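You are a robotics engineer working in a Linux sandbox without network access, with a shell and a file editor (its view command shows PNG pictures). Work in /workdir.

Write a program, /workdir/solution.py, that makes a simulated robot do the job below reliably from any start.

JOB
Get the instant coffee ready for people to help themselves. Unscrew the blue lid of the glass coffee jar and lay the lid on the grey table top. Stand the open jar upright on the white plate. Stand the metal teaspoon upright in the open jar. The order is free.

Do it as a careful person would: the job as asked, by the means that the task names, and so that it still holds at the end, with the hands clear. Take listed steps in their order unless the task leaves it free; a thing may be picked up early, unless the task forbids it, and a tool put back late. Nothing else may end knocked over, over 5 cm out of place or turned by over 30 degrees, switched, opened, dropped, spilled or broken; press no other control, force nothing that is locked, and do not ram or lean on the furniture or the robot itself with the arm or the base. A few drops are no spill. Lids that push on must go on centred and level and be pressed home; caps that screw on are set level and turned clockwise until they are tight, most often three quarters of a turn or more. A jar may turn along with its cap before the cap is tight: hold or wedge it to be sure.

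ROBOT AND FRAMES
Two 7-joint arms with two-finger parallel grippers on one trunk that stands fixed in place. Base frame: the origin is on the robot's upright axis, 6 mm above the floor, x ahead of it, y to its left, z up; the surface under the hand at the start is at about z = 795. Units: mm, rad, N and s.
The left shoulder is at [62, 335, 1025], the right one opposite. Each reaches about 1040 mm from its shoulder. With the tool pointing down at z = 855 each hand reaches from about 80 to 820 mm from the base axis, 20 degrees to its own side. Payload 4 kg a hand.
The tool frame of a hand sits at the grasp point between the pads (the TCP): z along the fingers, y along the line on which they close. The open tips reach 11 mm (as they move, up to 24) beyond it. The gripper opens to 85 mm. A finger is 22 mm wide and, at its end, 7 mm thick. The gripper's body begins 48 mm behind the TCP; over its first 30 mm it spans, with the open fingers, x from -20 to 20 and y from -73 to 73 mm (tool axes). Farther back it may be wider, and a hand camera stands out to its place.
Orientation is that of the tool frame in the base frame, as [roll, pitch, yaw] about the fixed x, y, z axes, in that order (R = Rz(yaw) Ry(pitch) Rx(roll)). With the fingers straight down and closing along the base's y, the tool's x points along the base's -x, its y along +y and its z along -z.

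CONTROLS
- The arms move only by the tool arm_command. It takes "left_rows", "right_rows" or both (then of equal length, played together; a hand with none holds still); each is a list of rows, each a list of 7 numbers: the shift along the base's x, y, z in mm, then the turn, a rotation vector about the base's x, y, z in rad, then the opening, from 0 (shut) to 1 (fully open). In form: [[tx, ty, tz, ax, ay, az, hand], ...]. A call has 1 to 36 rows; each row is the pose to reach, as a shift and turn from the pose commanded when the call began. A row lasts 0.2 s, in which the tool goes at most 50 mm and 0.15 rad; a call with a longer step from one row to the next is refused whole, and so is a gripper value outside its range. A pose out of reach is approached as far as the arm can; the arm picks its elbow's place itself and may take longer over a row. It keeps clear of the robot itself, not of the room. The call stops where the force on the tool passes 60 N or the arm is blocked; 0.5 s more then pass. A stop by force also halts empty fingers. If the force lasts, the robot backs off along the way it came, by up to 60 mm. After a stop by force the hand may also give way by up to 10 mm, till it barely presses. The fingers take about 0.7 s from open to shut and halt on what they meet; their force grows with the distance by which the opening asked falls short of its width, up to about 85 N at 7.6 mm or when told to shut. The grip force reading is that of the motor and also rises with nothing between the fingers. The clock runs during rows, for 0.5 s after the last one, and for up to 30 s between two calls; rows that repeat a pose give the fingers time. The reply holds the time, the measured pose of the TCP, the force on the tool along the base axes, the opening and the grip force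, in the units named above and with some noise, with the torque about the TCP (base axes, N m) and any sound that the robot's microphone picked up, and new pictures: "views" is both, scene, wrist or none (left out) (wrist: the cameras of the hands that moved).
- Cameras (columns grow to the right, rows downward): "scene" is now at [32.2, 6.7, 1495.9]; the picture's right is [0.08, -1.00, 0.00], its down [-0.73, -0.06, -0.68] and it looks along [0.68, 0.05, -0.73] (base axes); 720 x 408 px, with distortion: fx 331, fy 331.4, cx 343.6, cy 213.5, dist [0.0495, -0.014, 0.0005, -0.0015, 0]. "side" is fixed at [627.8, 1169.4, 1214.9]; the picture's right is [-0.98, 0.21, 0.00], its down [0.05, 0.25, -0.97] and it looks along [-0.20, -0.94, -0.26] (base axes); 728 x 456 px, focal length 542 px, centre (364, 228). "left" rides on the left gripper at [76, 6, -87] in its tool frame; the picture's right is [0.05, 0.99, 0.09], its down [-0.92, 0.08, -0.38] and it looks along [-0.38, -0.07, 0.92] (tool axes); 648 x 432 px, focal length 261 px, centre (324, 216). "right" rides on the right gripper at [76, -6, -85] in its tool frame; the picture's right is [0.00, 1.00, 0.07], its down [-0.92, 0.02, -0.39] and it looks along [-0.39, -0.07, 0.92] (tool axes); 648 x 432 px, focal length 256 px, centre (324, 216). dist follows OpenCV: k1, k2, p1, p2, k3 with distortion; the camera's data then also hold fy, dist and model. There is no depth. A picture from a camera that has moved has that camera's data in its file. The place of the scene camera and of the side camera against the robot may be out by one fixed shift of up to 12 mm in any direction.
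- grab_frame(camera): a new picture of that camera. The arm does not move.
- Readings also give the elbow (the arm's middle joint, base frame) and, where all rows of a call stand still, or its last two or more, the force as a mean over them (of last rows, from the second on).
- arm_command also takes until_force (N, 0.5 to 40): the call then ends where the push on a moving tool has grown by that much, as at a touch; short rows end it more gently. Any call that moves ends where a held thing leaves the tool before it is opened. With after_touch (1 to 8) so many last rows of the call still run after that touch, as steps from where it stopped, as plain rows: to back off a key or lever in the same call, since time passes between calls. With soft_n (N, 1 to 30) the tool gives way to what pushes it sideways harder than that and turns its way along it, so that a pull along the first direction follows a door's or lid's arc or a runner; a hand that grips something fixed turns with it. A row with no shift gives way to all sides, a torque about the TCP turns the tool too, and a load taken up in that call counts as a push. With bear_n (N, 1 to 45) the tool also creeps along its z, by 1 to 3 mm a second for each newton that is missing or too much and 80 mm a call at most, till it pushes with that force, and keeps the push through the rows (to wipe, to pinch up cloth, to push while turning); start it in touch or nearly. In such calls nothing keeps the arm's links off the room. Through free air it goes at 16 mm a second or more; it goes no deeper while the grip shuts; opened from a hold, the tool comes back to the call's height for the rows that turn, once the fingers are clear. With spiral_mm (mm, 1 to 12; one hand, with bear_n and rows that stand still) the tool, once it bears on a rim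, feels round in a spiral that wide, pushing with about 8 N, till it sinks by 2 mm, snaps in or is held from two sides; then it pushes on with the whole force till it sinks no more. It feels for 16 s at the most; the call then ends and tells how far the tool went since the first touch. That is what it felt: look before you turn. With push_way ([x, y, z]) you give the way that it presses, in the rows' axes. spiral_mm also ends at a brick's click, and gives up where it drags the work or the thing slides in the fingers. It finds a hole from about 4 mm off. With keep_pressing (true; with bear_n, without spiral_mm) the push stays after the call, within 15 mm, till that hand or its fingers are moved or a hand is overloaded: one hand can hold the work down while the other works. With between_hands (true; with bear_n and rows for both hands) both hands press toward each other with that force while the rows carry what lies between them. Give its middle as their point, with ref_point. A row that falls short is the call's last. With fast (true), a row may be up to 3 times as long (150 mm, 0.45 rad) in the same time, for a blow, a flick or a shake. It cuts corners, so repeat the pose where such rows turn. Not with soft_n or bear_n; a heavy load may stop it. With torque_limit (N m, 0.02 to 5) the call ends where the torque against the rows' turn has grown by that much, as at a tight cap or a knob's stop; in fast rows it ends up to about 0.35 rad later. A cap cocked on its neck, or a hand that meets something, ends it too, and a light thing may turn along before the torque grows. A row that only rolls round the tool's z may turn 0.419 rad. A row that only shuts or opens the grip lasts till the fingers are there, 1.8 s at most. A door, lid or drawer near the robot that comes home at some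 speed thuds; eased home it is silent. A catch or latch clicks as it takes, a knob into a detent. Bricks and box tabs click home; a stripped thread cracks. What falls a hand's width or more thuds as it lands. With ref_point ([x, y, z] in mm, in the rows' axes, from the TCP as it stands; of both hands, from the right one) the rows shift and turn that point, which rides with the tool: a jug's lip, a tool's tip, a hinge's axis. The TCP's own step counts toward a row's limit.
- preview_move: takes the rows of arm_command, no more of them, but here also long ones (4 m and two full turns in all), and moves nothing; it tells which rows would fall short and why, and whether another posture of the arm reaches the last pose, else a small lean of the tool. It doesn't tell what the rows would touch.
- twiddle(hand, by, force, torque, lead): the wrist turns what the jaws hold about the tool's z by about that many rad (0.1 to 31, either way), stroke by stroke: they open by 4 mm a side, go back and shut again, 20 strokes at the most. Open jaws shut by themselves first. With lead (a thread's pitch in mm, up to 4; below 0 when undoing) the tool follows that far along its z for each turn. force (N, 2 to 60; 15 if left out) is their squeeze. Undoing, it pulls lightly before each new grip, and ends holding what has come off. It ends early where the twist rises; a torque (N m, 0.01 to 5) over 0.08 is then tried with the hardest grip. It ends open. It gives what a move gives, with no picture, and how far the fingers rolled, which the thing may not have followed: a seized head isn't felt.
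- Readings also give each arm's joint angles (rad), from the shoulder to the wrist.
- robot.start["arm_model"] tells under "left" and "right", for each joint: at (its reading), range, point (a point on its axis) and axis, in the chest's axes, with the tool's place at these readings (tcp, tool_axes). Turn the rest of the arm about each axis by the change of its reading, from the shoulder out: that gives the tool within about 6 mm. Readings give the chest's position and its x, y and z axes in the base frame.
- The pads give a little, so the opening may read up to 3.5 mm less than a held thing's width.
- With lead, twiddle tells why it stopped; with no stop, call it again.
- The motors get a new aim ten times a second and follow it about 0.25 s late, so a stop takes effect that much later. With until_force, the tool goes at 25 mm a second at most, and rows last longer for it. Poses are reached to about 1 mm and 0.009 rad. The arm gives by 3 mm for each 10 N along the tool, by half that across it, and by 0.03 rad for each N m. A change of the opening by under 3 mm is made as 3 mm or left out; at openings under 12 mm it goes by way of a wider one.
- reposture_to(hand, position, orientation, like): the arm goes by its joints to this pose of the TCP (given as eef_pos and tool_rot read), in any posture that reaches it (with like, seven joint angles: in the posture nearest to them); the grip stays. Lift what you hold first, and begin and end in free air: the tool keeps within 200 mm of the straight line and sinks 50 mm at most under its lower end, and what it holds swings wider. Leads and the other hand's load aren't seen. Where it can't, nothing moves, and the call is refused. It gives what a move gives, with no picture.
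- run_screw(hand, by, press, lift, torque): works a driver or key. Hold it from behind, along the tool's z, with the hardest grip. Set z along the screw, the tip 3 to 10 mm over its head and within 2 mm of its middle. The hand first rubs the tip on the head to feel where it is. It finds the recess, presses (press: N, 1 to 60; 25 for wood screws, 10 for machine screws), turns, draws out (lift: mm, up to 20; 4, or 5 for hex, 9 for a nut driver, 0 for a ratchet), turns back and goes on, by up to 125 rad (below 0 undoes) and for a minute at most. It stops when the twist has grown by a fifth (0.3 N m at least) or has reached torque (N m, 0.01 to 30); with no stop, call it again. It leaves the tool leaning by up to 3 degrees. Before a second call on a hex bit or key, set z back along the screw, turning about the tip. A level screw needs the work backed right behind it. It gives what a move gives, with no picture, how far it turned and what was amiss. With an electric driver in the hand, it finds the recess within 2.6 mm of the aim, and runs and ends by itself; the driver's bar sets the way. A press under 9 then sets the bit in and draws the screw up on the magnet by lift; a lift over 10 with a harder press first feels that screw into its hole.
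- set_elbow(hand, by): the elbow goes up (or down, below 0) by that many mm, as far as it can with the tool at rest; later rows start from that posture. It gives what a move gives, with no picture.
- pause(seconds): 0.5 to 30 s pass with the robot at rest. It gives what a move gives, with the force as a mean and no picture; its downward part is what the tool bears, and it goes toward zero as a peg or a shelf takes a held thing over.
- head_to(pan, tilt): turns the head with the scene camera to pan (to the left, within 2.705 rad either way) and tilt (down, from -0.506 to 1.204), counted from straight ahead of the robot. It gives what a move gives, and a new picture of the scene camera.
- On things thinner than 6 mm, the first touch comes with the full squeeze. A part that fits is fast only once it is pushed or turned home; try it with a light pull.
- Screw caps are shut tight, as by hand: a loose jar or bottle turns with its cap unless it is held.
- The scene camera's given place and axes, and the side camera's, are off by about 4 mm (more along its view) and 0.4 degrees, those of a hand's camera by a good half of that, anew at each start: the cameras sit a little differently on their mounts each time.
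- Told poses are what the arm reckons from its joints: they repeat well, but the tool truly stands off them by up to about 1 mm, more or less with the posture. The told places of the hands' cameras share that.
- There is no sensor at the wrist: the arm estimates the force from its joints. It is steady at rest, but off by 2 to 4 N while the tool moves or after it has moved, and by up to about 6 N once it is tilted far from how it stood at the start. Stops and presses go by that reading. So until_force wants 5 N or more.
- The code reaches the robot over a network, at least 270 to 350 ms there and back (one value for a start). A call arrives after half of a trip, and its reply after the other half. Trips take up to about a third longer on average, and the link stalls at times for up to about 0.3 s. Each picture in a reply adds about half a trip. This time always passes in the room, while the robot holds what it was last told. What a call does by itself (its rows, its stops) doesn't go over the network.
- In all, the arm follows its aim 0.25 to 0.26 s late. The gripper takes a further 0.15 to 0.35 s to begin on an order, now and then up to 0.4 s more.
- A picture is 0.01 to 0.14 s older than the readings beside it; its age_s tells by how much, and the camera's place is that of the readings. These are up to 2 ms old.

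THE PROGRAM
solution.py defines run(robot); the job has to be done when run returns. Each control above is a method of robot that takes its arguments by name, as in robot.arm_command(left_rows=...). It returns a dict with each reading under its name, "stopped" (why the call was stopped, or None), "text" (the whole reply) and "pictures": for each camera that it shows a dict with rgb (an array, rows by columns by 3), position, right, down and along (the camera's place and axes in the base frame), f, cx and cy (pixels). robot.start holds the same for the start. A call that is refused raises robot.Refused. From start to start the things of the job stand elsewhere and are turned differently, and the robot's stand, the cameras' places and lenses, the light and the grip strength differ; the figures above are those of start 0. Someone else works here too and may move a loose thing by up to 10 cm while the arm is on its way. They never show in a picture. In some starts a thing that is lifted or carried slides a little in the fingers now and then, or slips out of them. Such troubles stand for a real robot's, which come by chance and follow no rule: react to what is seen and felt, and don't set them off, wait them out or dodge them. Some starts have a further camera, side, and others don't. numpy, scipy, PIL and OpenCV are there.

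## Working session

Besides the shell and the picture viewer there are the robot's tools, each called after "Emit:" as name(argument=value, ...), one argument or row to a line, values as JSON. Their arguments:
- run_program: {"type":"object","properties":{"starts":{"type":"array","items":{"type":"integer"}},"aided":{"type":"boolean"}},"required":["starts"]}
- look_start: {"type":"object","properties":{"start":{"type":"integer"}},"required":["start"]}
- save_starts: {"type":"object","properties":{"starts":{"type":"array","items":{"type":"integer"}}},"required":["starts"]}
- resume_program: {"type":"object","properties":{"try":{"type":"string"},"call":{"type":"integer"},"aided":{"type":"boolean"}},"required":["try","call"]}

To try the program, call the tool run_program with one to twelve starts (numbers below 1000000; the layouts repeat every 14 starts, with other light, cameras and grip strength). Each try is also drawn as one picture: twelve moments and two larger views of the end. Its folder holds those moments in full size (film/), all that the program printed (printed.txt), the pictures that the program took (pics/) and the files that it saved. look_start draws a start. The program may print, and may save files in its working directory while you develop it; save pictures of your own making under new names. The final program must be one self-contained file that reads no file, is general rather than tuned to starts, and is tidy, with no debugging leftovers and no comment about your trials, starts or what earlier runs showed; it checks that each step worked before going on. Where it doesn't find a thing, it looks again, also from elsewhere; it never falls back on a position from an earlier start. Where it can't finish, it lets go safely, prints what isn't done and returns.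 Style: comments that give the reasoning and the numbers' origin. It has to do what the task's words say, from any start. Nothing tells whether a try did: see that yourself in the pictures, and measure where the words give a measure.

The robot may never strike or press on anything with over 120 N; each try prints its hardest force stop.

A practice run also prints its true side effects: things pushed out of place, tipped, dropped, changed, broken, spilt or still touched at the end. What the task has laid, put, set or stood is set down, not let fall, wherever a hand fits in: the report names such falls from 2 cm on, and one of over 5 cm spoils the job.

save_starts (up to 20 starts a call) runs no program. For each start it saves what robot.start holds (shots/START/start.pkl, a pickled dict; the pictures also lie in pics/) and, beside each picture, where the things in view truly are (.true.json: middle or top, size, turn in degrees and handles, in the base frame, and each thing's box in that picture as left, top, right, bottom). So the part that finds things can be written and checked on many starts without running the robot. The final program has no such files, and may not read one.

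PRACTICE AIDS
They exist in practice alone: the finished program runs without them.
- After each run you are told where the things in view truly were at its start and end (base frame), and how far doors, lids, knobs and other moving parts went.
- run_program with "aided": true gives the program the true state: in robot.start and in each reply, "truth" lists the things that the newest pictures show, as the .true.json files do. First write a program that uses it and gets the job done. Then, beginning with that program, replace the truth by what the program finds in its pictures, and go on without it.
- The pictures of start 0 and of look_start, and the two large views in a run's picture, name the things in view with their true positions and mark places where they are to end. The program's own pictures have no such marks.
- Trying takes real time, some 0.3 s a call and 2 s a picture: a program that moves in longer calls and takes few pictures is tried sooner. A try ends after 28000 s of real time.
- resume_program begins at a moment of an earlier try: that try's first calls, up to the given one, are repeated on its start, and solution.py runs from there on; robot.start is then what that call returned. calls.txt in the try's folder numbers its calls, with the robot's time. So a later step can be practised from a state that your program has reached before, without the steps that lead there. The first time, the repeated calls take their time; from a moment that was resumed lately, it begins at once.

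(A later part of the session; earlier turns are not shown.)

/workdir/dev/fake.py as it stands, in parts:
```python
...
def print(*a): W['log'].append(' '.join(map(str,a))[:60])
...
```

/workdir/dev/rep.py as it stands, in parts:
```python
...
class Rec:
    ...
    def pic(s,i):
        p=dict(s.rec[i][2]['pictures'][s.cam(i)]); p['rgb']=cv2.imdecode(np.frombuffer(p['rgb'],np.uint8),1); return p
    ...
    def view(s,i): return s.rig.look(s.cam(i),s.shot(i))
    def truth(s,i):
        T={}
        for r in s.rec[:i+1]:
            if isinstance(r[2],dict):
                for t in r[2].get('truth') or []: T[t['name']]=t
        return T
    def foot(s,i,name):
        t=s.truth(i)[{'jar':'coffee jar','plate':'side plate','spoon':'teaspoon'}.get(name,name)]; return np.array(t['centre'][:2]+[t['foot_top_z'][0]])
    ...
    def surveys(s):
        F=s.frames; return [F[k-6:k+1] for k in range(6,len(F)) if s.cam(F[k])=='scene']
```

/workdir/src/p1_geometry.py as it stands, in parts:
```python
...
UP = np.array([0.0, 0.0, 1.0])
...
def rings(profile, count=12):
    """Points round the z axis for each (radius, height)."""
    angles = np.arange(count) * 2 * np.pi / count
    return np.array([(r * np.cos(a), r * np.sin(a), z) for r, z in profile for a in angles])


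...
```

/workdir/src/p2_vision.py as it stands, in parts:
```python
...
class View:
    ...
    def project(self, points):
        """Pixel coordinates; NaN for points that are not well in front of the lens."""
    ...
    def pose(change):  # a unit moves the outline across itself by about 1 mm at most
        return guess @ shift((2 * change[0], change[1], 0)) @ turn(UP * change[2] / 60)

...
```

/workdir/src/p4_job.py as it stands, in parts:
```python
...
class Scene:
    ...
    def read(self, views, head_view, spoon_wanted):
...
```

```bash
cd /workdir && cat > lg.sh <<'EOF'
#!/bin/sh
# lg.sh run from to : compact log between call numbers
awk -v a=$2 -v b=$3 '/^#/{n=substr($1,2)+0} n>=a&&n<=b' /workdir/runs/$1/log.txt | grep -v "survey/travel" | sed -E 's/ q \[[^]]*\]//; s/the force on the tool changed.*/force/; s/; the commanded pose.*//; s/stopped //; s/grab_frame \{.camera.: /pic /; s/\.00//g; s/  +/ /g; s/\[ /[/g; s/serve_[a-z]*\///' | cut -c1-${4:-170}
EOF
chmod +x lg.sh; cat > sv.py <<'EOF'
import sys,re
for r in sys.argv[1:]:
    print('==',r); n=0; buf=[]
    for l in open(f'/workdir/runs/{r}/log.txt'):
        l=re.sub(r' +',' ',l.strip()).replace('[ ','[').replace(' ]',']')
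        if l.startswith('#'): n=l.split()[0]
        elif l.startswith('rim'): buf.append('rim%s=%s'%(l.split()[1],l.split()[-1]))
        elif l.startswith('lid '): buf.append('lid='+l.split()[-1])
        elif l.startswith('jar ') and float(l.split()[-2])>.3: buf.append('jar=%s/%s'%tuple(l.split()[-2:]))
        elif l.startswith('spoons'): buf.append('sp='+','.join(re.findall(r'(-?0\.\d\d)\)',l)[:2]))
        elif l.startswith(('SURVEY','CLOSE')):
            e=re.sub(r'\[[^]]*\] err ','',l); e=re.sub(r'; mug \[.*','',e); e=re.sub(r'(-?\d+)\.\d*',r'\1',e)
            print(n,e.replace('SURVEY z','S').replace('CLOSE',' C'),'|',*buf); buf=[]
        elif l.startswith('plan_jar'): print(n,l)
EOF
python sv.py 016_start20 016_start21 016_start22 016_start23
```

```text
== 016_start20
#16 S 804 jar [0 2 -2]; lid [1 1 -2]; plate [2 3 -2]; spoon [1 0 -2] dyaw 0 | rim20=0.97 jar=0.60/0.38 jar=0.37/0.06 lid=0.93 sp=0.14,0.08
#16 plan_jar left -1.00 ([610. 20. 804.5] [750. 314. 810.5])
#18  C jar [1 -2 -2] | jar=0.70/0.30 jar=0.71/0.29
#20  C jar [0 -1 -2] | jar=0.67/0.38
#27  C lid [-1 -1 -2] | lid=0.91
#47  C plate [0 3 -2] | rim20=0.01 rim20=0.90
#66 S 804 jar [-0 2 -3]; lid [1 1 -2]; plate [2 3 -2]; spoon [0 -1 -2] dyaw 0 | rim20=0.88 jar=0.64/0.32 jar=0.35/0.19 jar=0.35/0.19 jar=0.35/0.19 lid=0.93 sp=0.15,0.08
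#68  C spoon [-1 -3 -2] dyaw 0 | sp=0.13,0.10
#88  C jar [0 1 -3] | jar=0.82/0.76
#109 S 804 jar None; lid [1 1 -2]; plate [2 3 -2]; spoon None | rim20=0.86 jar=0.35/0.19 jar=0.35/0.19 jar=0.35/0.19 jar=0.35/0.19 rim163=0.32 rim163=0.38 lid=0.93
#122 S 804 jar None; lid [0 2 -1]; plate [0 3 -2]; spoon None | rim20=0.90 jar=0.40/0.20 jar=0.40/0.20 jar=0.40/0.20 jar=0.40/0.20 rim163=0.31 rim163=0.38 lid=0.93
#137 S 804 jar None; lid [1 1 -2]; plate [2 3 -2]; spoon None | rim20=0.85 jar=0.33/0.20 jar=0.32/0.20 jar=0.32/0.20 jar=0.33/0.20 rim163=0.35 rim163=0.34 lid=0.94
#152 S 804 jar None; lid [1 2 -1]; plate [2 3 -2]; spoon None | rim20=0.91 jar=0.39/0.21 jar=0.39/0.21 jar=0.39/0.21 jar=0.43/0.08 rim163=0.28 rim163=0.40 lid=0.94
== 016_start21
#16 S 796 jar [1 1 -4]; lid [0 0 -1]; plate [2 -1 -4]; spoon [1 -2 -4] dyaw -1 | rim20=0.91 jar=0.55/0.33 jar=0.31/0.06 lid=0.93 sp=0.09,0.07
#16 plan_jar left -1.26 ([639.5 -30.5 796.] [748. 176. 802.])
#19  C jar [2 -2 -4] | jar=0.74/0.35
#21  C jar [1 -1 -4] | jar=0.72/0.42
#25  C lid [0 -0 -1] | lid=0.92
#43  C plate [-14 -23 -4] | rim20=0.66
#46  C plate [-14 -23 -4] | rim20=0.65
#63 S 796 jar [1 1 -4]; lid [1 -0 -2]; plate [0 1 -4]; spoon [24 -207 -4] dyaw 66 | rim20=0.83 jar=0.59/0.29 jar=0.34/0.21 jar=0.34/0.21 jar=0.34/0.21 lid=0.95 sp=0.10,0.10
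#63 plan_jar left -0.95 ([746. 178. 802.])
#65  C jar [2 -3 -4] | jar=0.70/0.32 jar=0.31/0.13
#67  C jar [1 -2 -4] | jar=0.67/0.39
#72  C plate [-14 -21 -4] | rim20=0.68
#75  C plate [-14 -21 -4] | rim20=0.68
#92 S 796 jar [3 0 -4]; lid [1 -0 -2]; plate [2 -1 -4]; spoon [27 -204 -4] dyaw 63 | rim20=0.85 jar=0.59/0.28 jar=0.34/0.21 jar=0.34/0.21 jar=0.34/0.21 lid=0.94 sp=0.11,0.11
#92 plan_jar left -0.95 ([748. 176. 802.])
#94  C jar [3 -2 -4] | jar=0.70/0.32
#96  C jar [2 -1 -4] | jar=0.67/0.39
#101  C plate [-16 -25 -4] | rim20=0.64
#104  C plate [-16 -25 -4] | rim20=0.64
#121 S 796 jar [2 0 -4]; lid [1 -0 -1]; plate [0 -1 -4]; spoon [26 -205 -4] dyaw 64 | rim20=0.83 jar=0.55/0.29 jar=0.34/0.21 jar=0.34/0.21 jar=0.34/0.21 lid=0.94 sp=0.10,0.10
#121 plan_jar left -0.97 ([742. 172. 802.])
#137 S 796 jar [0 1 -4]; lid [1 -0 -1]; plate [0 0 -4]; spoon [24 -206 -4] dyaw 66 | jar=0.67/0.35 rim20=0.82 jar=0.57/0.29 jar=0.34/0.21 jar=0.34/0.21 jar=0.34/0.21 lid=0.95 sp=0.10,0.10
#137 plan_jar left -0.98 ([742. 172. 802.])
#153 S 796 jar [2 1 -4]; lid [1 -0 -2]; plate [2 0 -4]; spoon [24 -206 -4] dyaw 65 | jar=0.53/0.48 rim20=0.82 jar=0.58/0.24 jar=0.34/0.21 jar=0.34/0.21 jar=0.34/0.21 rim163=0.66 lid=0.94 sp=0.10,0.10
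== 016_start22
#16 S 792 jar [-2 1 2]; lid [-2 0 1]; plate [-3 -1 2]; spoon [-1 2 2] dyaw 0 | rim20=0.93 jar=0.56/0.43 lid=0.93 sp=0.18,0.08
#16 plan_jar right 0.76 ([530. -80. 792.] [688. -10. 798.])
#19  C jar [-1 -0 2] | jar=0.57/0.29
#21  C jar [-2 -1 2] | jar=0.50/0.37 jar=0.34/0.20 jar=0.43/0.06
#28  C lid [-0 0 -2] | lid=0.92
#44  C plate [-2 1 2] | rim20=0.77
#47  C plate [-2 1 2] | rim20=0.70
#65 S 792 jar [-2 -1 1]; lid [-2 -0 1]; plate [-2 1 2]; spoon [-1 2 2] dyaw 1 | rim20=0.82 jar=0.63/0.24 jar=0.32/0.18 jar=0.32/0.18 jar=0.32/0.18 rim163=0.74 lid=0.92 sp=0.18,0.08
#67  C spoon [-0 0 2] dyaw 0 | sp=0.22,0.07
#87  C jar [-2 3 1] | rim163=0.88
#108 S 792 jar [-2 -1 1]; lid [-2 -0 1]; plate [-2 1 2]; spoon None | rim20=0.83 jar=0.32/0.18 jar=0.32/0.18 jar=0.32/0.18 jar=0.32/0.18 rim163=0.64 lid=0.92
== 016_start23
#16 S 789 jar [-1 2 -0]; lid [-1 -0 -2]; plate [0 -1 -0]; spoon [-1 -1 -0] dyaw -0 | rim20=0.91 jar=0.61/0.40 jar=0.35/0.03 lid=0.94 sp=0.17,0.16
#16 plan_jar left -1.30 ([630.5 -63. 789.5] [646. 330. 795.5])
#18  C jar [-0 1 -0] | jar=0.69/0.46
#20  C jar [-0 1 -0] | jar=0.67/0.50
#24  C lid [-1 -1 -2] | lid=0.90
#43  C plate [0 -1 -0] | rim20=0.00 rim20=0.93
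#62 S 789 jar [0 1 -0]; lid [-1 -2 -1]; plate [0 -1 -0]; spoon [-0 -1 -0] dyaw -0 | rim20=0.86 jar=0.70/0.22 jar=0.35/0.19 jar=0.35/0.19 jar=0.35/0.19 rim163=0.75 lid=0.93 sp=0.17,0.16
#64  C spoon [-0 -1 -0] dyaw 0 | sp=0.21,0.06
#83  C jar [14 1 -0] | rim163=0.80
#85  C jar [-2 1 -0] | rim163=0.77
#87  C jar [14 1 -0] | rim163=0.78
#89  C jar [-2 -1 -0] | rim163=0.76
#91  C jar [14 1 -0] | rim163=0.80
#106 S 789 jar [0 1 -0]; lid [-1 -2 -1]; plate [0 -1 -0]; spoon None | rim20=0.85 jar=0.69/0.21 jar=0.35/0.19 jar=0.35/0.19 jar=0.35/0.19 rim163=0.77 lid=0.94
#108  C jar [14 1 -0] | rim163=0.81
#110  C jar [0 1 -0] | rim163=0.81
#112  C jar [14 1 -0] | rim163=0.81
#114  C jar [-2 -1 -0] | rim163=0.77
#116  C jar [14 1 -0] | rim163=0.79
#130 S 789 jar [0 1 -0]; lid [-1 -2 -1]; plate [0 -1 -0]; spoon None | rim20=0.86 jar=0.70/0.22 jar=0.35/0.19 jar=0.35/0.19 jar=0.35/0.19 rim163=0.78 lid=0.93
#132  C jar [14 1 -0] | rim163=0.80
#134  C jar [-2 3 -0] | rim163=0.76
#136  C jar [14 3 -0] | rim163=0.75
#138  C jar [-2 3 -0] | rim163=0.75
#140  C jar [14 3 -0] | rim163=0.78
#154 S 789 jar [0 1 -0]; lid [-1 -2 -1]; plate [0 -1 -0]; spoon None | rim20=0.86 jar=0.70/0.21 jar=0.35/0.19 jar=0.35/0.19 jar=0.35/0.19 rim163=0.76 lid=0.93
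#156  C jar [14 1 -0] | rim163=0.79
#158  C jar [-2 3 -0] | rim163=0.81
#160  C jar [14 1 -0] | rim163=0.77
#162  C jar [0 1 -0] | rim163=0.80
#164  C jar [14 1 -0] | rim163=0.77
#178 S 789 jar [0 1 -0]; lid [-1 -1 -1]; plate [0 -1 -0]; spoon None | rim20=0.85 jar=0.69/0.21 jar=0.36/0.19 jar=0.35/0.19 jar=0.36/0.19 rim163=0.75 lid=0.93
```

```bash
cd /workdir && sed -i "s/\*buf); buf=\[\]/*dict.fromkeys(buf)); buf=[]/; s/float(l.split()\[-2\])>.3:/float(l.split()[-2])>.38:/" sv.py && python sv.py 016_start24 016_start25 016_start26 016_start27
```

```text
== 016_start24
#16 S 799 jar [1 0 0]; lid [0 -0 2]; plate [1 -2 0]; spoon [1 -0 0] dyaw 0 | rim20=0.98 jar=0.65/0.42 lid=0.94 sp=0.16,0.08
#16 plan_jar right 1.03 ([630. 40. 799.5] [752. 164. 805.5])
#18  C jar [-0 0 0] | jar=0.57/0.30 jar=0.57/0.28
#20  C jar [2 1 0] | jar=0.55/0.33
#27  C lid [1 -1 2] | lid=0.92
#43  C plate [1 -4 0] | rim20=0.84
#60 S 799 jar [0 0 -0]; lid [1 -1 3]; plate [1 -2 0]; spoon [0 -1 0] dyaw 0 | rim20=0.88 jar=0.67/0.38 lid=0.95 sp=0.18,0.08
#62  C spoon [-0 0 0] dyaw 0 | sp=0.14,0.10
#87 S 799 jar [0 -0 -0]; lid [1 -1 3]; plate [1 -2 0]; spoon [1 -1 4] dyaw -2 | rim20=0.86 jar=0.67/0.37 lid=0.94 sp=0.18,0.08
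#89  C spoon [-2 1 4] dyaw 2 | sp=0.11,0.05
#114 S 799 jar [0 0 -0]; lid [1 -1 2]; plate [1 -2 0]; spoon [1 -1 4] dyaw -1 | rim20=0.87 jar=0.67/0.37 lid=0.94 sp=0.22,0.08
#116  C spoon [0 2 4] dyaw -0 | sp=0.15,0.07
#135  C jar [1 -0 -0] | jar=0.93/0.82
#156 S 799 jar [3 -4 -0]; lid [1 -1 2]; plate [3 -2 0]; spoon None | rim20=0.86 rim163=0.60 lid=0.95
== 016_start25
#16 S 795 jar [1 -1 -1]; lid [1 0 -2]; plate [1 0 -1]; spoon [0 -1 -1] dyaw -0 | rim20=0.98 jar=0.55/0.38 lid=0.94 sp=0.16,0.08
#16 plan_jar left -1.11 ([530. 120. 795.] [628. 460. 801.])
#18  C jar [4 -8 -1] | jar=0.65/0.43 jar=0.40/0.09
#20  C jar [-0 1 -1] | jar=0.69/0.48
#27  C lid [-0 -0 -2] | lid=0.92
#56 S 795 jar [-265 -35 -1]; lid None; plate [1 0 -1]; spoon [0 -0 -1] dyaw 0 | rim20=0.97 jar=0.59/0.24 sp=0.17,0.08
#56 plan_jar left -2.08 ([628. 460. 801.])
#74 S 795 jar [1 2 -1]; lid [0 -1 -1]; plate [1 0 -1]; spoon [57 -230 -1] dyaw -179 | rim20=0.98 jar=0.55/0.38 lid=0.92 sp=0.15,0.14
#76  C lid [0 0 -1] | lid=0.92
#97 S 795 jar [0 2 -1]; lid [0 -0 0]; plate [1 0 -1]; spoon [1 -1 -1] dyaw -0 | rim20=0.98 jar=0.55/0.37 jar=0.40/0.22 lid=0.93 sp=0.16,0.15
#99  C lid [-0 -0 0] | lid=0.93
#124 S 795 jar [0 3 -1]; lid [1 0 0]; plate [1 0 -1]; spoon [57 -229 -1] dyaw -178 | rim20=0.97 jar=0.53/0.37 lid=0.61 sp=0.16,0.14
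#124 plan_jar left -1.08 ([628. 460. 801.])
#127  C jar [0 1 -1] | jar=0.48/0.43
#129  C jar [3 -5 -1] | jar=0.48/0.45
#137  C plate [1 0 -1] | rim20=0.00 rim20=0.80
#156 S 795 jar [-1 0 -2]; lid [1 0 0]; plate [1 0 -1]; spoon [57 -229 -1] dyaw -179 | rim20=0.89 jar=0.61/0.28 lid=0.93 sp=0.14,0.14
== 016_start26
#16 S 793 jar [1 -3 -3]; lid [0 0 -2]; plate [0 -1 -3]; spoon [1 -1 -3] dyaw -1 | rim20=0.95 jar=0.60/0.50 lid=0.94 sp=0.17,0.07
#16 plan_jar left -1.06 ([630. 0. 793.] [804. 266. 799.])
#18  C jar [0 1 -3] | jar=0.53/0.42
#20  C jar [-0 1 -3] | jar=0.55/0.46
#27  C lid [0 -0 -2] | lid=0.91
#46  C plate [2 3 -3] | rim20=0.01 rim20=0.87
#65 S 793 jar [1 -1 -3]; lid [-0 -0 -2]; plate [0 -1 -3]; spoon [1 -2 -3] dyaw -1 | rim20=0.82 jar=0.74/0.43 lid=0.94 sp=0.18,0.07
#67  C spoon [0 0 -3] dyaw 1 | sp=0.19,0.06
#86  C jar [0 0 -3] | jar=0.96/0.71
#107 S 793 jar None; lid [0 -1 -2]; plate [0 -1 -3]; spoon None | rim20=0.88 rim163=0.28 rim163=0.41 lid=0.94
#120 S 793 jar [-418 -430 -9]; lid [0 -1 -2]; plate [0 -1 -3]; spoon None | rim20=0.67 jar=0.39/0.21 rim163=0.26 rim163=0.52 lid=0.93
#120 plan_jar left -2.09 ([804. 266. 799.])
#137 S 793 jar [-420 -430 -9]; lid [0 -1 -2]; plate [0 -1 -3]; spoon None | rim163=0.51 rim20=0.67 jar=0.40/0.20 rim163=0.25 rim163=0.49 lid=0.93
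#137 plan_jar left -2.09 ([804. 266. 799.])
#154 S 793 jar [-418 -430 -9]; lid [0 -0 -2]; plate [0 -1 -3]; spoon None | rim163=0.50 rim20=0.64 jar=0.39/0.20 jar=0.39/0.18 rim163=0.28 rim163=0.48 lid=0.92
== 016_start27
#16 S 801 jar [4 11 0]; lid [0 0 0]; plate [1 -1 0]; spoon [1 -1 0] dyaw 0 | rim20=0.85 jar=0.55/0.45 jar=0.40/0.27 lid=0.94 sp=0.18,0.06
#16 plan_jar left -1.17 ([570. 80. 801.] [718. 374. 807.])
#18  C jar [1 2 0] | jar=0.78/0.37
#20  C jar [0 1 0] | jar=0.72/0.40
#27  C lid [1 -0 0] | lid=0.93
#46  C plate [1 -1 0] | rim20=0.00 rim20=0.84
#65 S 801 jar [0 -1 -1]; lid [1 -2 0]; plate [1 -1 0]; spoon [1 -1 0] dyaw 1 | rim20=0.80 jar=0.64/0.38 jar=0.41/0.26 lid=0.92 sp=0.19,0.06
#67  C spoon [1 0 0] dyaw 0 | sp=0.16,0.10
#90 S 801 jar [0 -0 -1]; lid [1 -1 0]; plate [1 -1 0]; spoon [0 -1 0] dyaw 1 | rim20=0.81 jar=0.62/0.37 jar=0.39/0.26 lid=0.93 sp=0.21,0.07
#92  C spoon [2 0 0] dyaw 0 | sp=0.16,0.08
#111  C jar [0 -0 -1] | jar=0.75/0.78
#132 S 801 jar [-21 -562 -7]; lid None; plate [1 -1 0]; spoon None | rim20=0.80 rim163=0.29 rim163=0.55 lid=0.09 lid=0.06 lid=0.10
#132 plan_jar left -1.08 ([718. 374. 807.])
#151 S 801 jar None; lid [1 -2 0]; plate [3 -1 0]; spoon None | rim163=0.13 rim163=0.73 rim20=0.66 rim163=0.33 rim163=0.40 lid=0.94
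#166 S 801 jar [-15 -560 -7]; lid None; plate [1 -1 0]; spoon None | rim20=0.88 rim163=0.36 rim163=0.54 lid=0.10 lid=0.04 lid=0.08
```

```bash
cd /workdir && cat >> dev/rep.py <<'EOF'
    def crop(s,i,c,rad=110,n=300,marks=(),mask=False):
        V=s.view(i); im=s.pic(i)['rgb']; p=V.project(c)
        if not np.isfinite(p).all(): return np.zeros((n,n,3),np.uint8)
        if mask: m=np.isnan(V.grey); im[m]=im[m]//2+np.array([0,60,0],np.uint8)
        k=n/2/(rad*V.focal[0]/((c-V.origin)@V.axes[2]))
        o=cv2.warpAffine(im,np.array([[k,0,n/2-k*p[0]],[0,k,n/2-k*p[1]]]),(n,n),flags=cv2.INTER_CUBIC)
        for pts,col in marks:
            for q in (V.project(pts)-p)*k+n/2:
                if np.isfinite(q).all(): cv2.circle(o,tuple(np.round(q).astype(int)),0,col,-1)
        cv2.putText(o,f'{s.name[-7:]} {i}',(2,10),0,.35,(255,255,0)); return o
def save(rows,f='/tmp/a.png'): cv2.imwrite(f,np.vstack([np.hstack(r) for r in rows])[...,::-1])
EOF
cat > /tmp/a.py <<'EOF'
exec(open('/workdir/dev/rep.py').read())
rows=[]
for s in (20,26,27,24):
    R=Rec(f'016_start{s}'); ii=[x for x in R.surveys() if R.truth(x[-1])['teaspoon']['centre'][2]>860][0]
    c=R.foot(ii[-1],'jar'); rows.append([R.crop(i,c+80*UP,125,200,[(rings([(28.5,163)],30)+c,(255,0,0))],True) for i in ii])
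save(rows)
EOF
python /tmp/a.py
```

```text
(no output)
```

View /tmp/a.png

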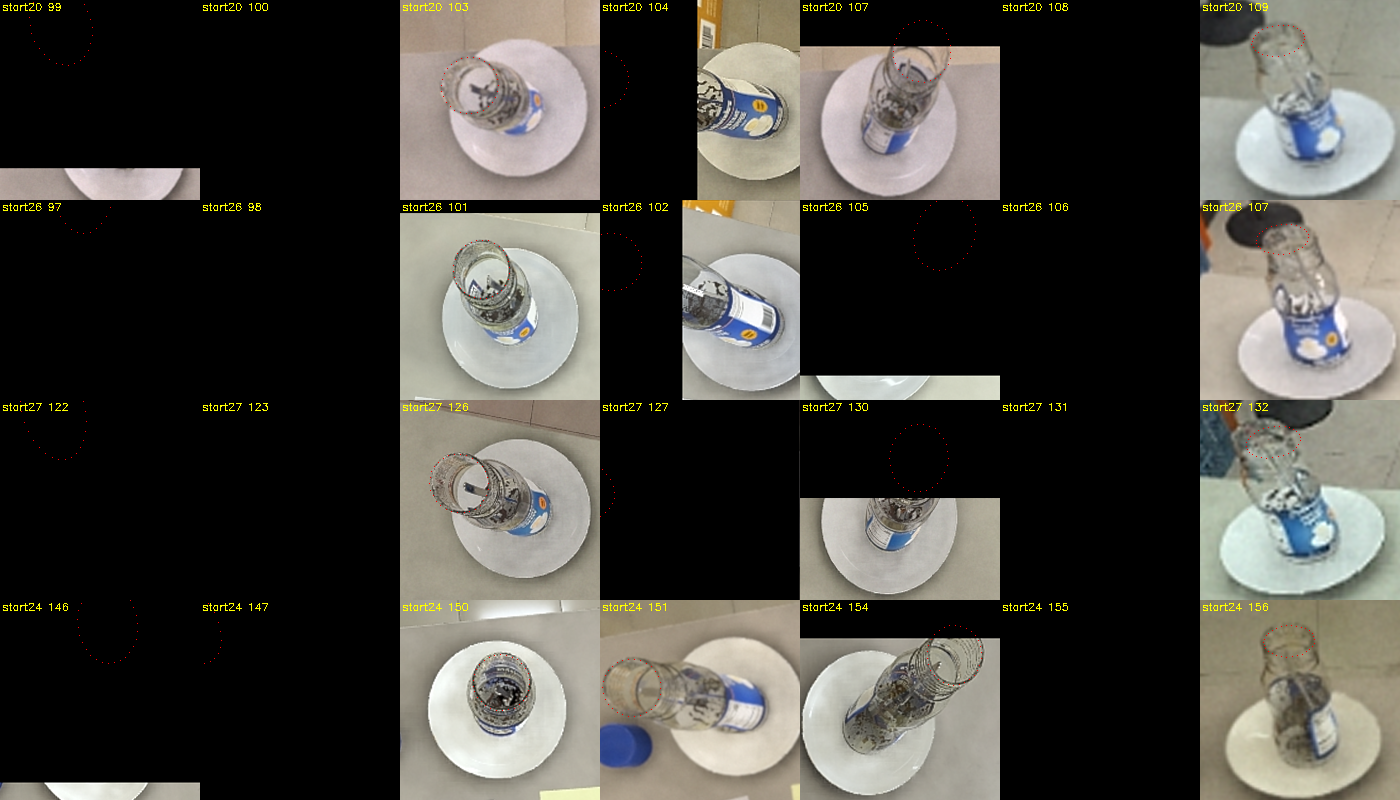

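```bash
cd /workdir && ./lg.sh 016_start25 29 123 150 | grep -v "^jar \|^rim\|^mug\|pic\|^spoons\|SURVEY\|clear_hands/travel"; cat > /tmp/a.py <<'EOF'
exec(open('/workdir/dev/rep.py').read())
R=Rec('016_start21'); c=R.foot(43,'plate'); ii=R.surveys()[1]
r1=[R.crop(43,c,140,320,[(rings([(100,20)],90)+c,(255,0,0)),(rings([(100,20)],90)+c+(-14,-23,-4),(0,255,255))],True)]+[R.crop(i,np.array([685,-507,800.]),120,320) for i in (ii[3],ii[5])]+[R.crop(ii[3],R.foot(60,'spoon'),100,320)]
R=Rec('016_start25'); S=R.surveys()
r2=[R.crop(S[2][3],np.array([819,-356,800.]),120,320)]+[R.crop(S[k][1],R.foot(S[k][6],'lid'),80,320) for k in (1,3,4)]
save([r1,r2])
EOF
python /tmp/a.py
```

```text
#29 t92 unscrew/move R [530.8 118.8 960.3] F [0.3 -0.8 -0.1] w 85.20 0.10 
#30 t119 unscrew R [530.7 119. 968.7] F [0.5 -1.2 1.6] w 65.60 43.30 STOP it has come off its thread and is still held
 TRUTH lid (531 119 958) -155 1
#31 t120 unscrew/take/grip R [530.7 118.9 968.8] F [0.4 -1.2 1.5] w 65.60 43.30 
#32 t122 unscrew/move R [530.3 118.8 989.1] F [-1. 0.3 1.6] w 65.60 43.10 
 TRUTH lid (530 119 978) -155 1
#33 t123 unscrew/move R [530.1 119.3 1028. ] F [-0.2 -0.1 2.2] w 65.60 43.90 
 TRUTH lid (530 119 1017) -155 1
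#34 t125 lay_lid/travel R [524.2 114. 1124.7] F [1.1 -1. 1.3] w 65.60 43.70 
 TRUTH lid (526 115 1114) -155 9
#35 t133 lay_lid/travel R [284.8 53.3 887.6] F [-0.6 -2.4 1. ] w 30.80 1.80 STOP (right hand): the held thing left the tool
 TRUTH lid (265 86 810) 62 0
#36 t135 clear_hands/release/grip R [285.3 54.1 887.9] F [-0.5 -1.5 2.4] w 41.20 0 
#37 t137 set_jar_down/feel/move L [529.8 123.6 861.1] F [-1.4 -0.3 -2.4] w 73.60 42.90 STOP in row 3 (left hand): force
#38 t138 clear_hands/release/grip L [529.8 123.5 861.2] F [-1.2 0.2 1.2] w 85.20 0.10 
#39 t141 clear_hands/move L [517.3 201.4 874.4] F [-1.8 -0.7 0.5] w 85.20 0.20 
#41 t147 clear_hands/release/grip R [480.3 -439.5 1195. ] F [0.6 1. 0.3] w 85.20 0 
plan_jar left -2.08 ([628. 460. 801.])
#57 t196 take_jar/travel L [347.2 204.3 916.8] F [0.5 -1.1 2.6] w 85.20 0.10 
#58 t197 take_jar/travel L [329.3 199. 883. ] F [0. 0.6 -0.1] w 85.20 0.10 
 TRUTH coffee jar (608 168 878) 158 0
lid [266. 84. 795.] 0.92
#75 t242 move_lid/close_in/travel L [263.6 83.9 879.8] F [-0.3 -0.7 -0.8] w 85.20 0 
lid [262. 92. 795.] 0.92
CLOSE lid [265. 86.2 795. ] err [0. 0.2 -1. ]
#77 t246 move_lid/move L [265.8 86.3 819.4] F [0.6 -0.8 1. ] w 85.20 0.10 
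#78 t249 move_lid/take/grip L [265.7 86.3 819.5] F [0.6 -0.9 1. ] w 65.60 43.60 
#79 t250 move_lid/move L [264.6 86.4 879.5] F [0.5 -3.1 -2. ] w 65.60 32.70 
 TRUTH lid (264 87 870) 62 0
#80 t252 move_lid/lay_lid/travel L [276.4 72.9 928.1] F [-1.2 -2.1 -1.7] w 65.60 43.60 
 TRUTH lid (277 72 918) 61 8
#81 t254 move_lid/lay_lid/travel L [427.6 61.1 983.3] F [-0.4 -1.1 -0.3] w 50.40 1.10 STOP (left hand): the held thing left the tool
 TRUTH lid (355 -46 815) -113 177
#82 t256 clear_hands/release/grip L [426.4 61. 983.2] F [-0.6 -2. -0.1] w 85.20 0 
 TRUTH lid (356 -47 813) -115 180
lid [358. -48. 795.] 0.93
#98 t292 move_lid/close_in/travel R [355.4 -46.5 884.7] F [0.6 -1.2 1.2] w 85.20 0 
lid [354. -52. 800.2] 0.93
CLOSE lid [355.2 -47.8 800.2] err [-0.8 -0.8 0.2]
#100 t296 move_lid/move R [355.4 -47.9 825.1] F [-0.4 -1.4 1.8] w 85.20 0 
#101 t298 move_lid/take/grip R [355.4 -48. 825.3] F [-0.4 -1.4 1.9] w 64.80 44 
#102 t300 move_lid/move R [355.5 -47.8 884.5] F [0.1 -1.2 2. ] w 64.80 33 
 TRUTH lid (356 -47 873) -115 179
#103 t301 move_lid/lay_lid/travel R [367.1 -37.2 947.1] F [0.2 -0.8 0.7] w 64.80 43.40 
 TRUTH lid (369 -35 936) -114 171
#104 t306 move_lid/lay_lid/travel R [701.8 36.4 989.4] F [-0.4 -0.4 0.8] w 64.80 43.60 
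 TRUTH lid (705 38 978) -128 166
#105 t307 move_lid/lay_lid/travel R [690.7 30.2 879.8] F [-0.4 -1. 0.7] w 64.80 43.20 
 TRUTH lid (692 31 868) -128 174
#106 t309 move_lid/lay_lid/move R [690.6 29.9 863.3] F [0.5 -0.3 0.9] w 64.80 43.50 
 TRUTH lid (692 31 852) -128 175
#107 t314 move_lid/lay_lid/move R [690.2 29.2 823.2] F [-0.8 -0.4 1.6] w 64 40 STOP in row 24 (right hand): force
 TRUTH lid (692 30 812) -124 176
#108 t316 lay_lid/release/grip R [690.3 29.2 823.3] F [-0.4 -0.1 1.1] w 85.20 0 
 TRUTH lid (692 30 809) -124 180
#109 t317 move_lid/lay_lid/move R [691.9 29.3 879.7] F [-0.7 -2.1 1.7] w 85.20 0 
```

View /tmp/a.png

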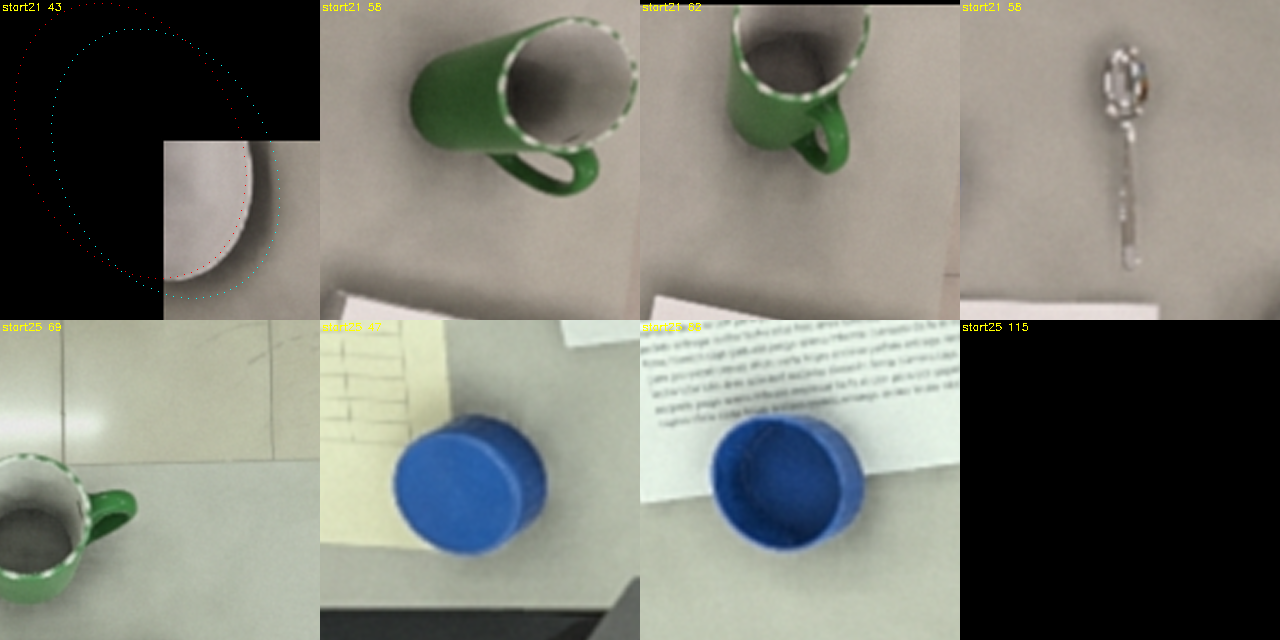

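```bash
cd /workdir && F='^jar \|^rim\|^mug\|pic\|^spoons\|SURVEY\|clear_hands/travel\|^lid'; ./lg.sh 016_start24 61 140 130 | grep -v "$F"; echo; ./lg.sh 016_start27 66 100 130 | grep -v "$F"
```

```text
#61 t201 reach_spoon/close_in/travel R [842.7 -143.6 920.2] F [-0.3 -0.5 2. ] w 84.70 0.10 
CLOSE spoon [848.8 -149.3 799.5] err [-0.2 0.7 0.5] dyaw 0
 TRUTH teaspoon (848 -150 807) -100 4
 TRUTH teaspoon (848 -150 896) -101 4
#70 reposture_to REFUSED it found no way there; nothing moved
#71 t223 pass_spoon/travel/move R [493.4 -17.6 922. ] F [1.6 -1.1 2.1] w 0 37.50 STOP in row 24 (right hand): the held thing left 
 TRUTH teaspoon (515 12 807) -77 18
#72 t225 clear_hands/release/grip R [493.4 -17.5 922. ] F [1.5 -1.1 1.9] w 10.10 0 
#74 t232 clear_hands/release/grip R [480.6 -438.1 1195.2] F [-0.7 0.6 1.3] w 85.10 0.20 
#88 t264 reach_spoon/close_in/travel R [514.3 20. 913.6] F [-1.3 -1.3 2.4] w 85.10 0.10 
CLOSE spoon [512.1 13.9 799.5] err [-2.9 1.9 4.5] dyaw 2
 TRUTH teaspoon (512 12 894) -73 18
#98 t285 pass_spoon/travel R [500. -13. 919.9] F [0.2 -1.4 0.1] w 0 41.30 STOP (right hand): the held thing left the tool
 TRUTH teaspoon (507 43 807) -92 18
#99 t287 clear_hands/release/grip R [499.9 -13. 919.5] F [0.1 -0.9 -0.3] w 10.10 0 
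#101 t295 clear_hands/release/grip R [480.2 -438.5 1195.1] F [0.4 0.3 -0.3] w 85.10 0.10 
#115 t325 reach_spoon/close_in/travel R [507.4 51.5 914.1] F [2.5 0. 0.7] w 85.10 0.10 
CLOSE spoon [507.2 45. 799.5] err [0.2 2. 4.5] dyaw -0
 TRUTH teaspoon (507 42 894) -90 17
#124 t346 pass_spoon/travel R [500.6 -12.2 919.8] F [0.4 -1. 0.4] w 7.20 49.90 
 TRUTH teaspoon (501 -5 899) -88 49
#125 t348 pass_spoon/grip L [480.4 438.5 1195. ] F [-0.1 -0.4 0.8] w 39.50 0 
#126 t352 pass_spoon/travel L [499.9 113.7 1017.4] F [2.3 -2.2 -0.8] w 39.50 0.10 
#127 t353 pass_spoon/move L [499.8 73.9 975.7] F [1.3 -1.3 0.8] w 39.50 0 
#128 t356 pass_spoon/move L [500. 45. 945.6] F [-0.7 -1.1 -0.1] w 39.50 0.10 
#129 t358 pass_spoon/take/grip L [500.1 45.3 945.5] F [-1.4 -1.1 0. ] w 3.20 46.40 
 TRUTH teaspoon (500 -5 899) -90 46
#130 t360 pass_spoon/release/grip R [500.6 -12. 919.9] F [1.3 -0.5 0.6] w 40.10 0 
#131 t362 pass_spoon/move R [499.9 -85.9 988.8] F [0.2 -1.5 0.2] w 40.10 0.10 
#132 t368 pass_spoon/travel R [480.4 -438.7 1195.1] F [0.4 -0.2 0.7] w 40.10 0.10 
#133 t373 stand_spoon/close_in/travel L [689.2 178.8 1228.6] F [0.4 -1.5 -0.1] w 3.20 46.50 
 TRUTH teaspoon (714 168 1165) -13 91
#134 t374 stand_spoon/close_in/travel L [711.7 173.4 1129.4] F [-0.1 -0.3 -0.5] w 3.20 46.30 
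 TRUTH teaspoon (725 165 1061) -15 90
CLOSE jar [752. 161.5 805.5] err [1. -0.5 -0.5]
#136 t376 stand_spoon/move L [712.5 174.7 1131. ] F [-0.6 -0.4 -0.5] w 3.20 46.50 
#137 t384 stand_spoon/move L [745.9 162.1 1002. ] F [0.5 -0.6 -0.6] w 3.20 46.40 
 TRUTH teaspoon (753 154 932) -16 90
#138 t387 stand_spoon/move L [753.2 160.7 958.2] F [0.9 -0.7 0.1] w 3.20 46.20 
 TRUTH teaspoon (758 154 888) -14 90
#139 t389 stand_spoon/release/grip L [753.4 161.1 958.1] F [1.3 -0.4 -0.5] w 10.10 0.10 
#140 t392 stand_spoon/move L [748.2 161.7 1034.8] F [0.2 -1.5 -1.6] w 10.10 0.10 

#66 t213 reach_spoon/close_in/travel R [603. -212.5 915.6] F [-0.3 0.1 -0.8] w 85 0 
CLOSE spoon [604.3 -204.8 801. ] err [1.3 0.2 0. ] dyaw 0
 TRUTH teaspoon (598 -243 808) 82 0
 TRUTH teaspoon (596 -258 808) 82 0
 TRUTH teaspoon (597 -258 808) 82 3
 TRUTH teaspoon (596 -258 808) 82 0
#74 t226 clear_hands/release/grip R [603.1 -211.9 838.3] F [0.2 0.8 -0.2] w 10.10 0.10 
#75 t228 clear_hands/move R [603. -212.7 918.9] F [-1.3 0.2 -3.2] w 10.10 0.10 
#77 t234 clear_hands/release/grip R [480.8 -439. 1194.9] F [2.6 1.1 -2.3] w 85 0.20 
#91 t264 reach_spoon/close_in/travel R [595.7 -266.1 914.4] F [-0.5 -0.6 0.9] w 85 0.10 
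CLOSE spoon [598.5 -257.3 801. ] err [2.5 0.7 0. ] dyaw 0
 TRUTH teaspoon (598 -258 896) 82 1
#100 t288 pass_spoon/travel R [500. -13.5 921.2] F [-2.3 0.7 0.3] w 6.60 64.90 
 TRUTH teaspoon (499 -5 902) -90 46
```

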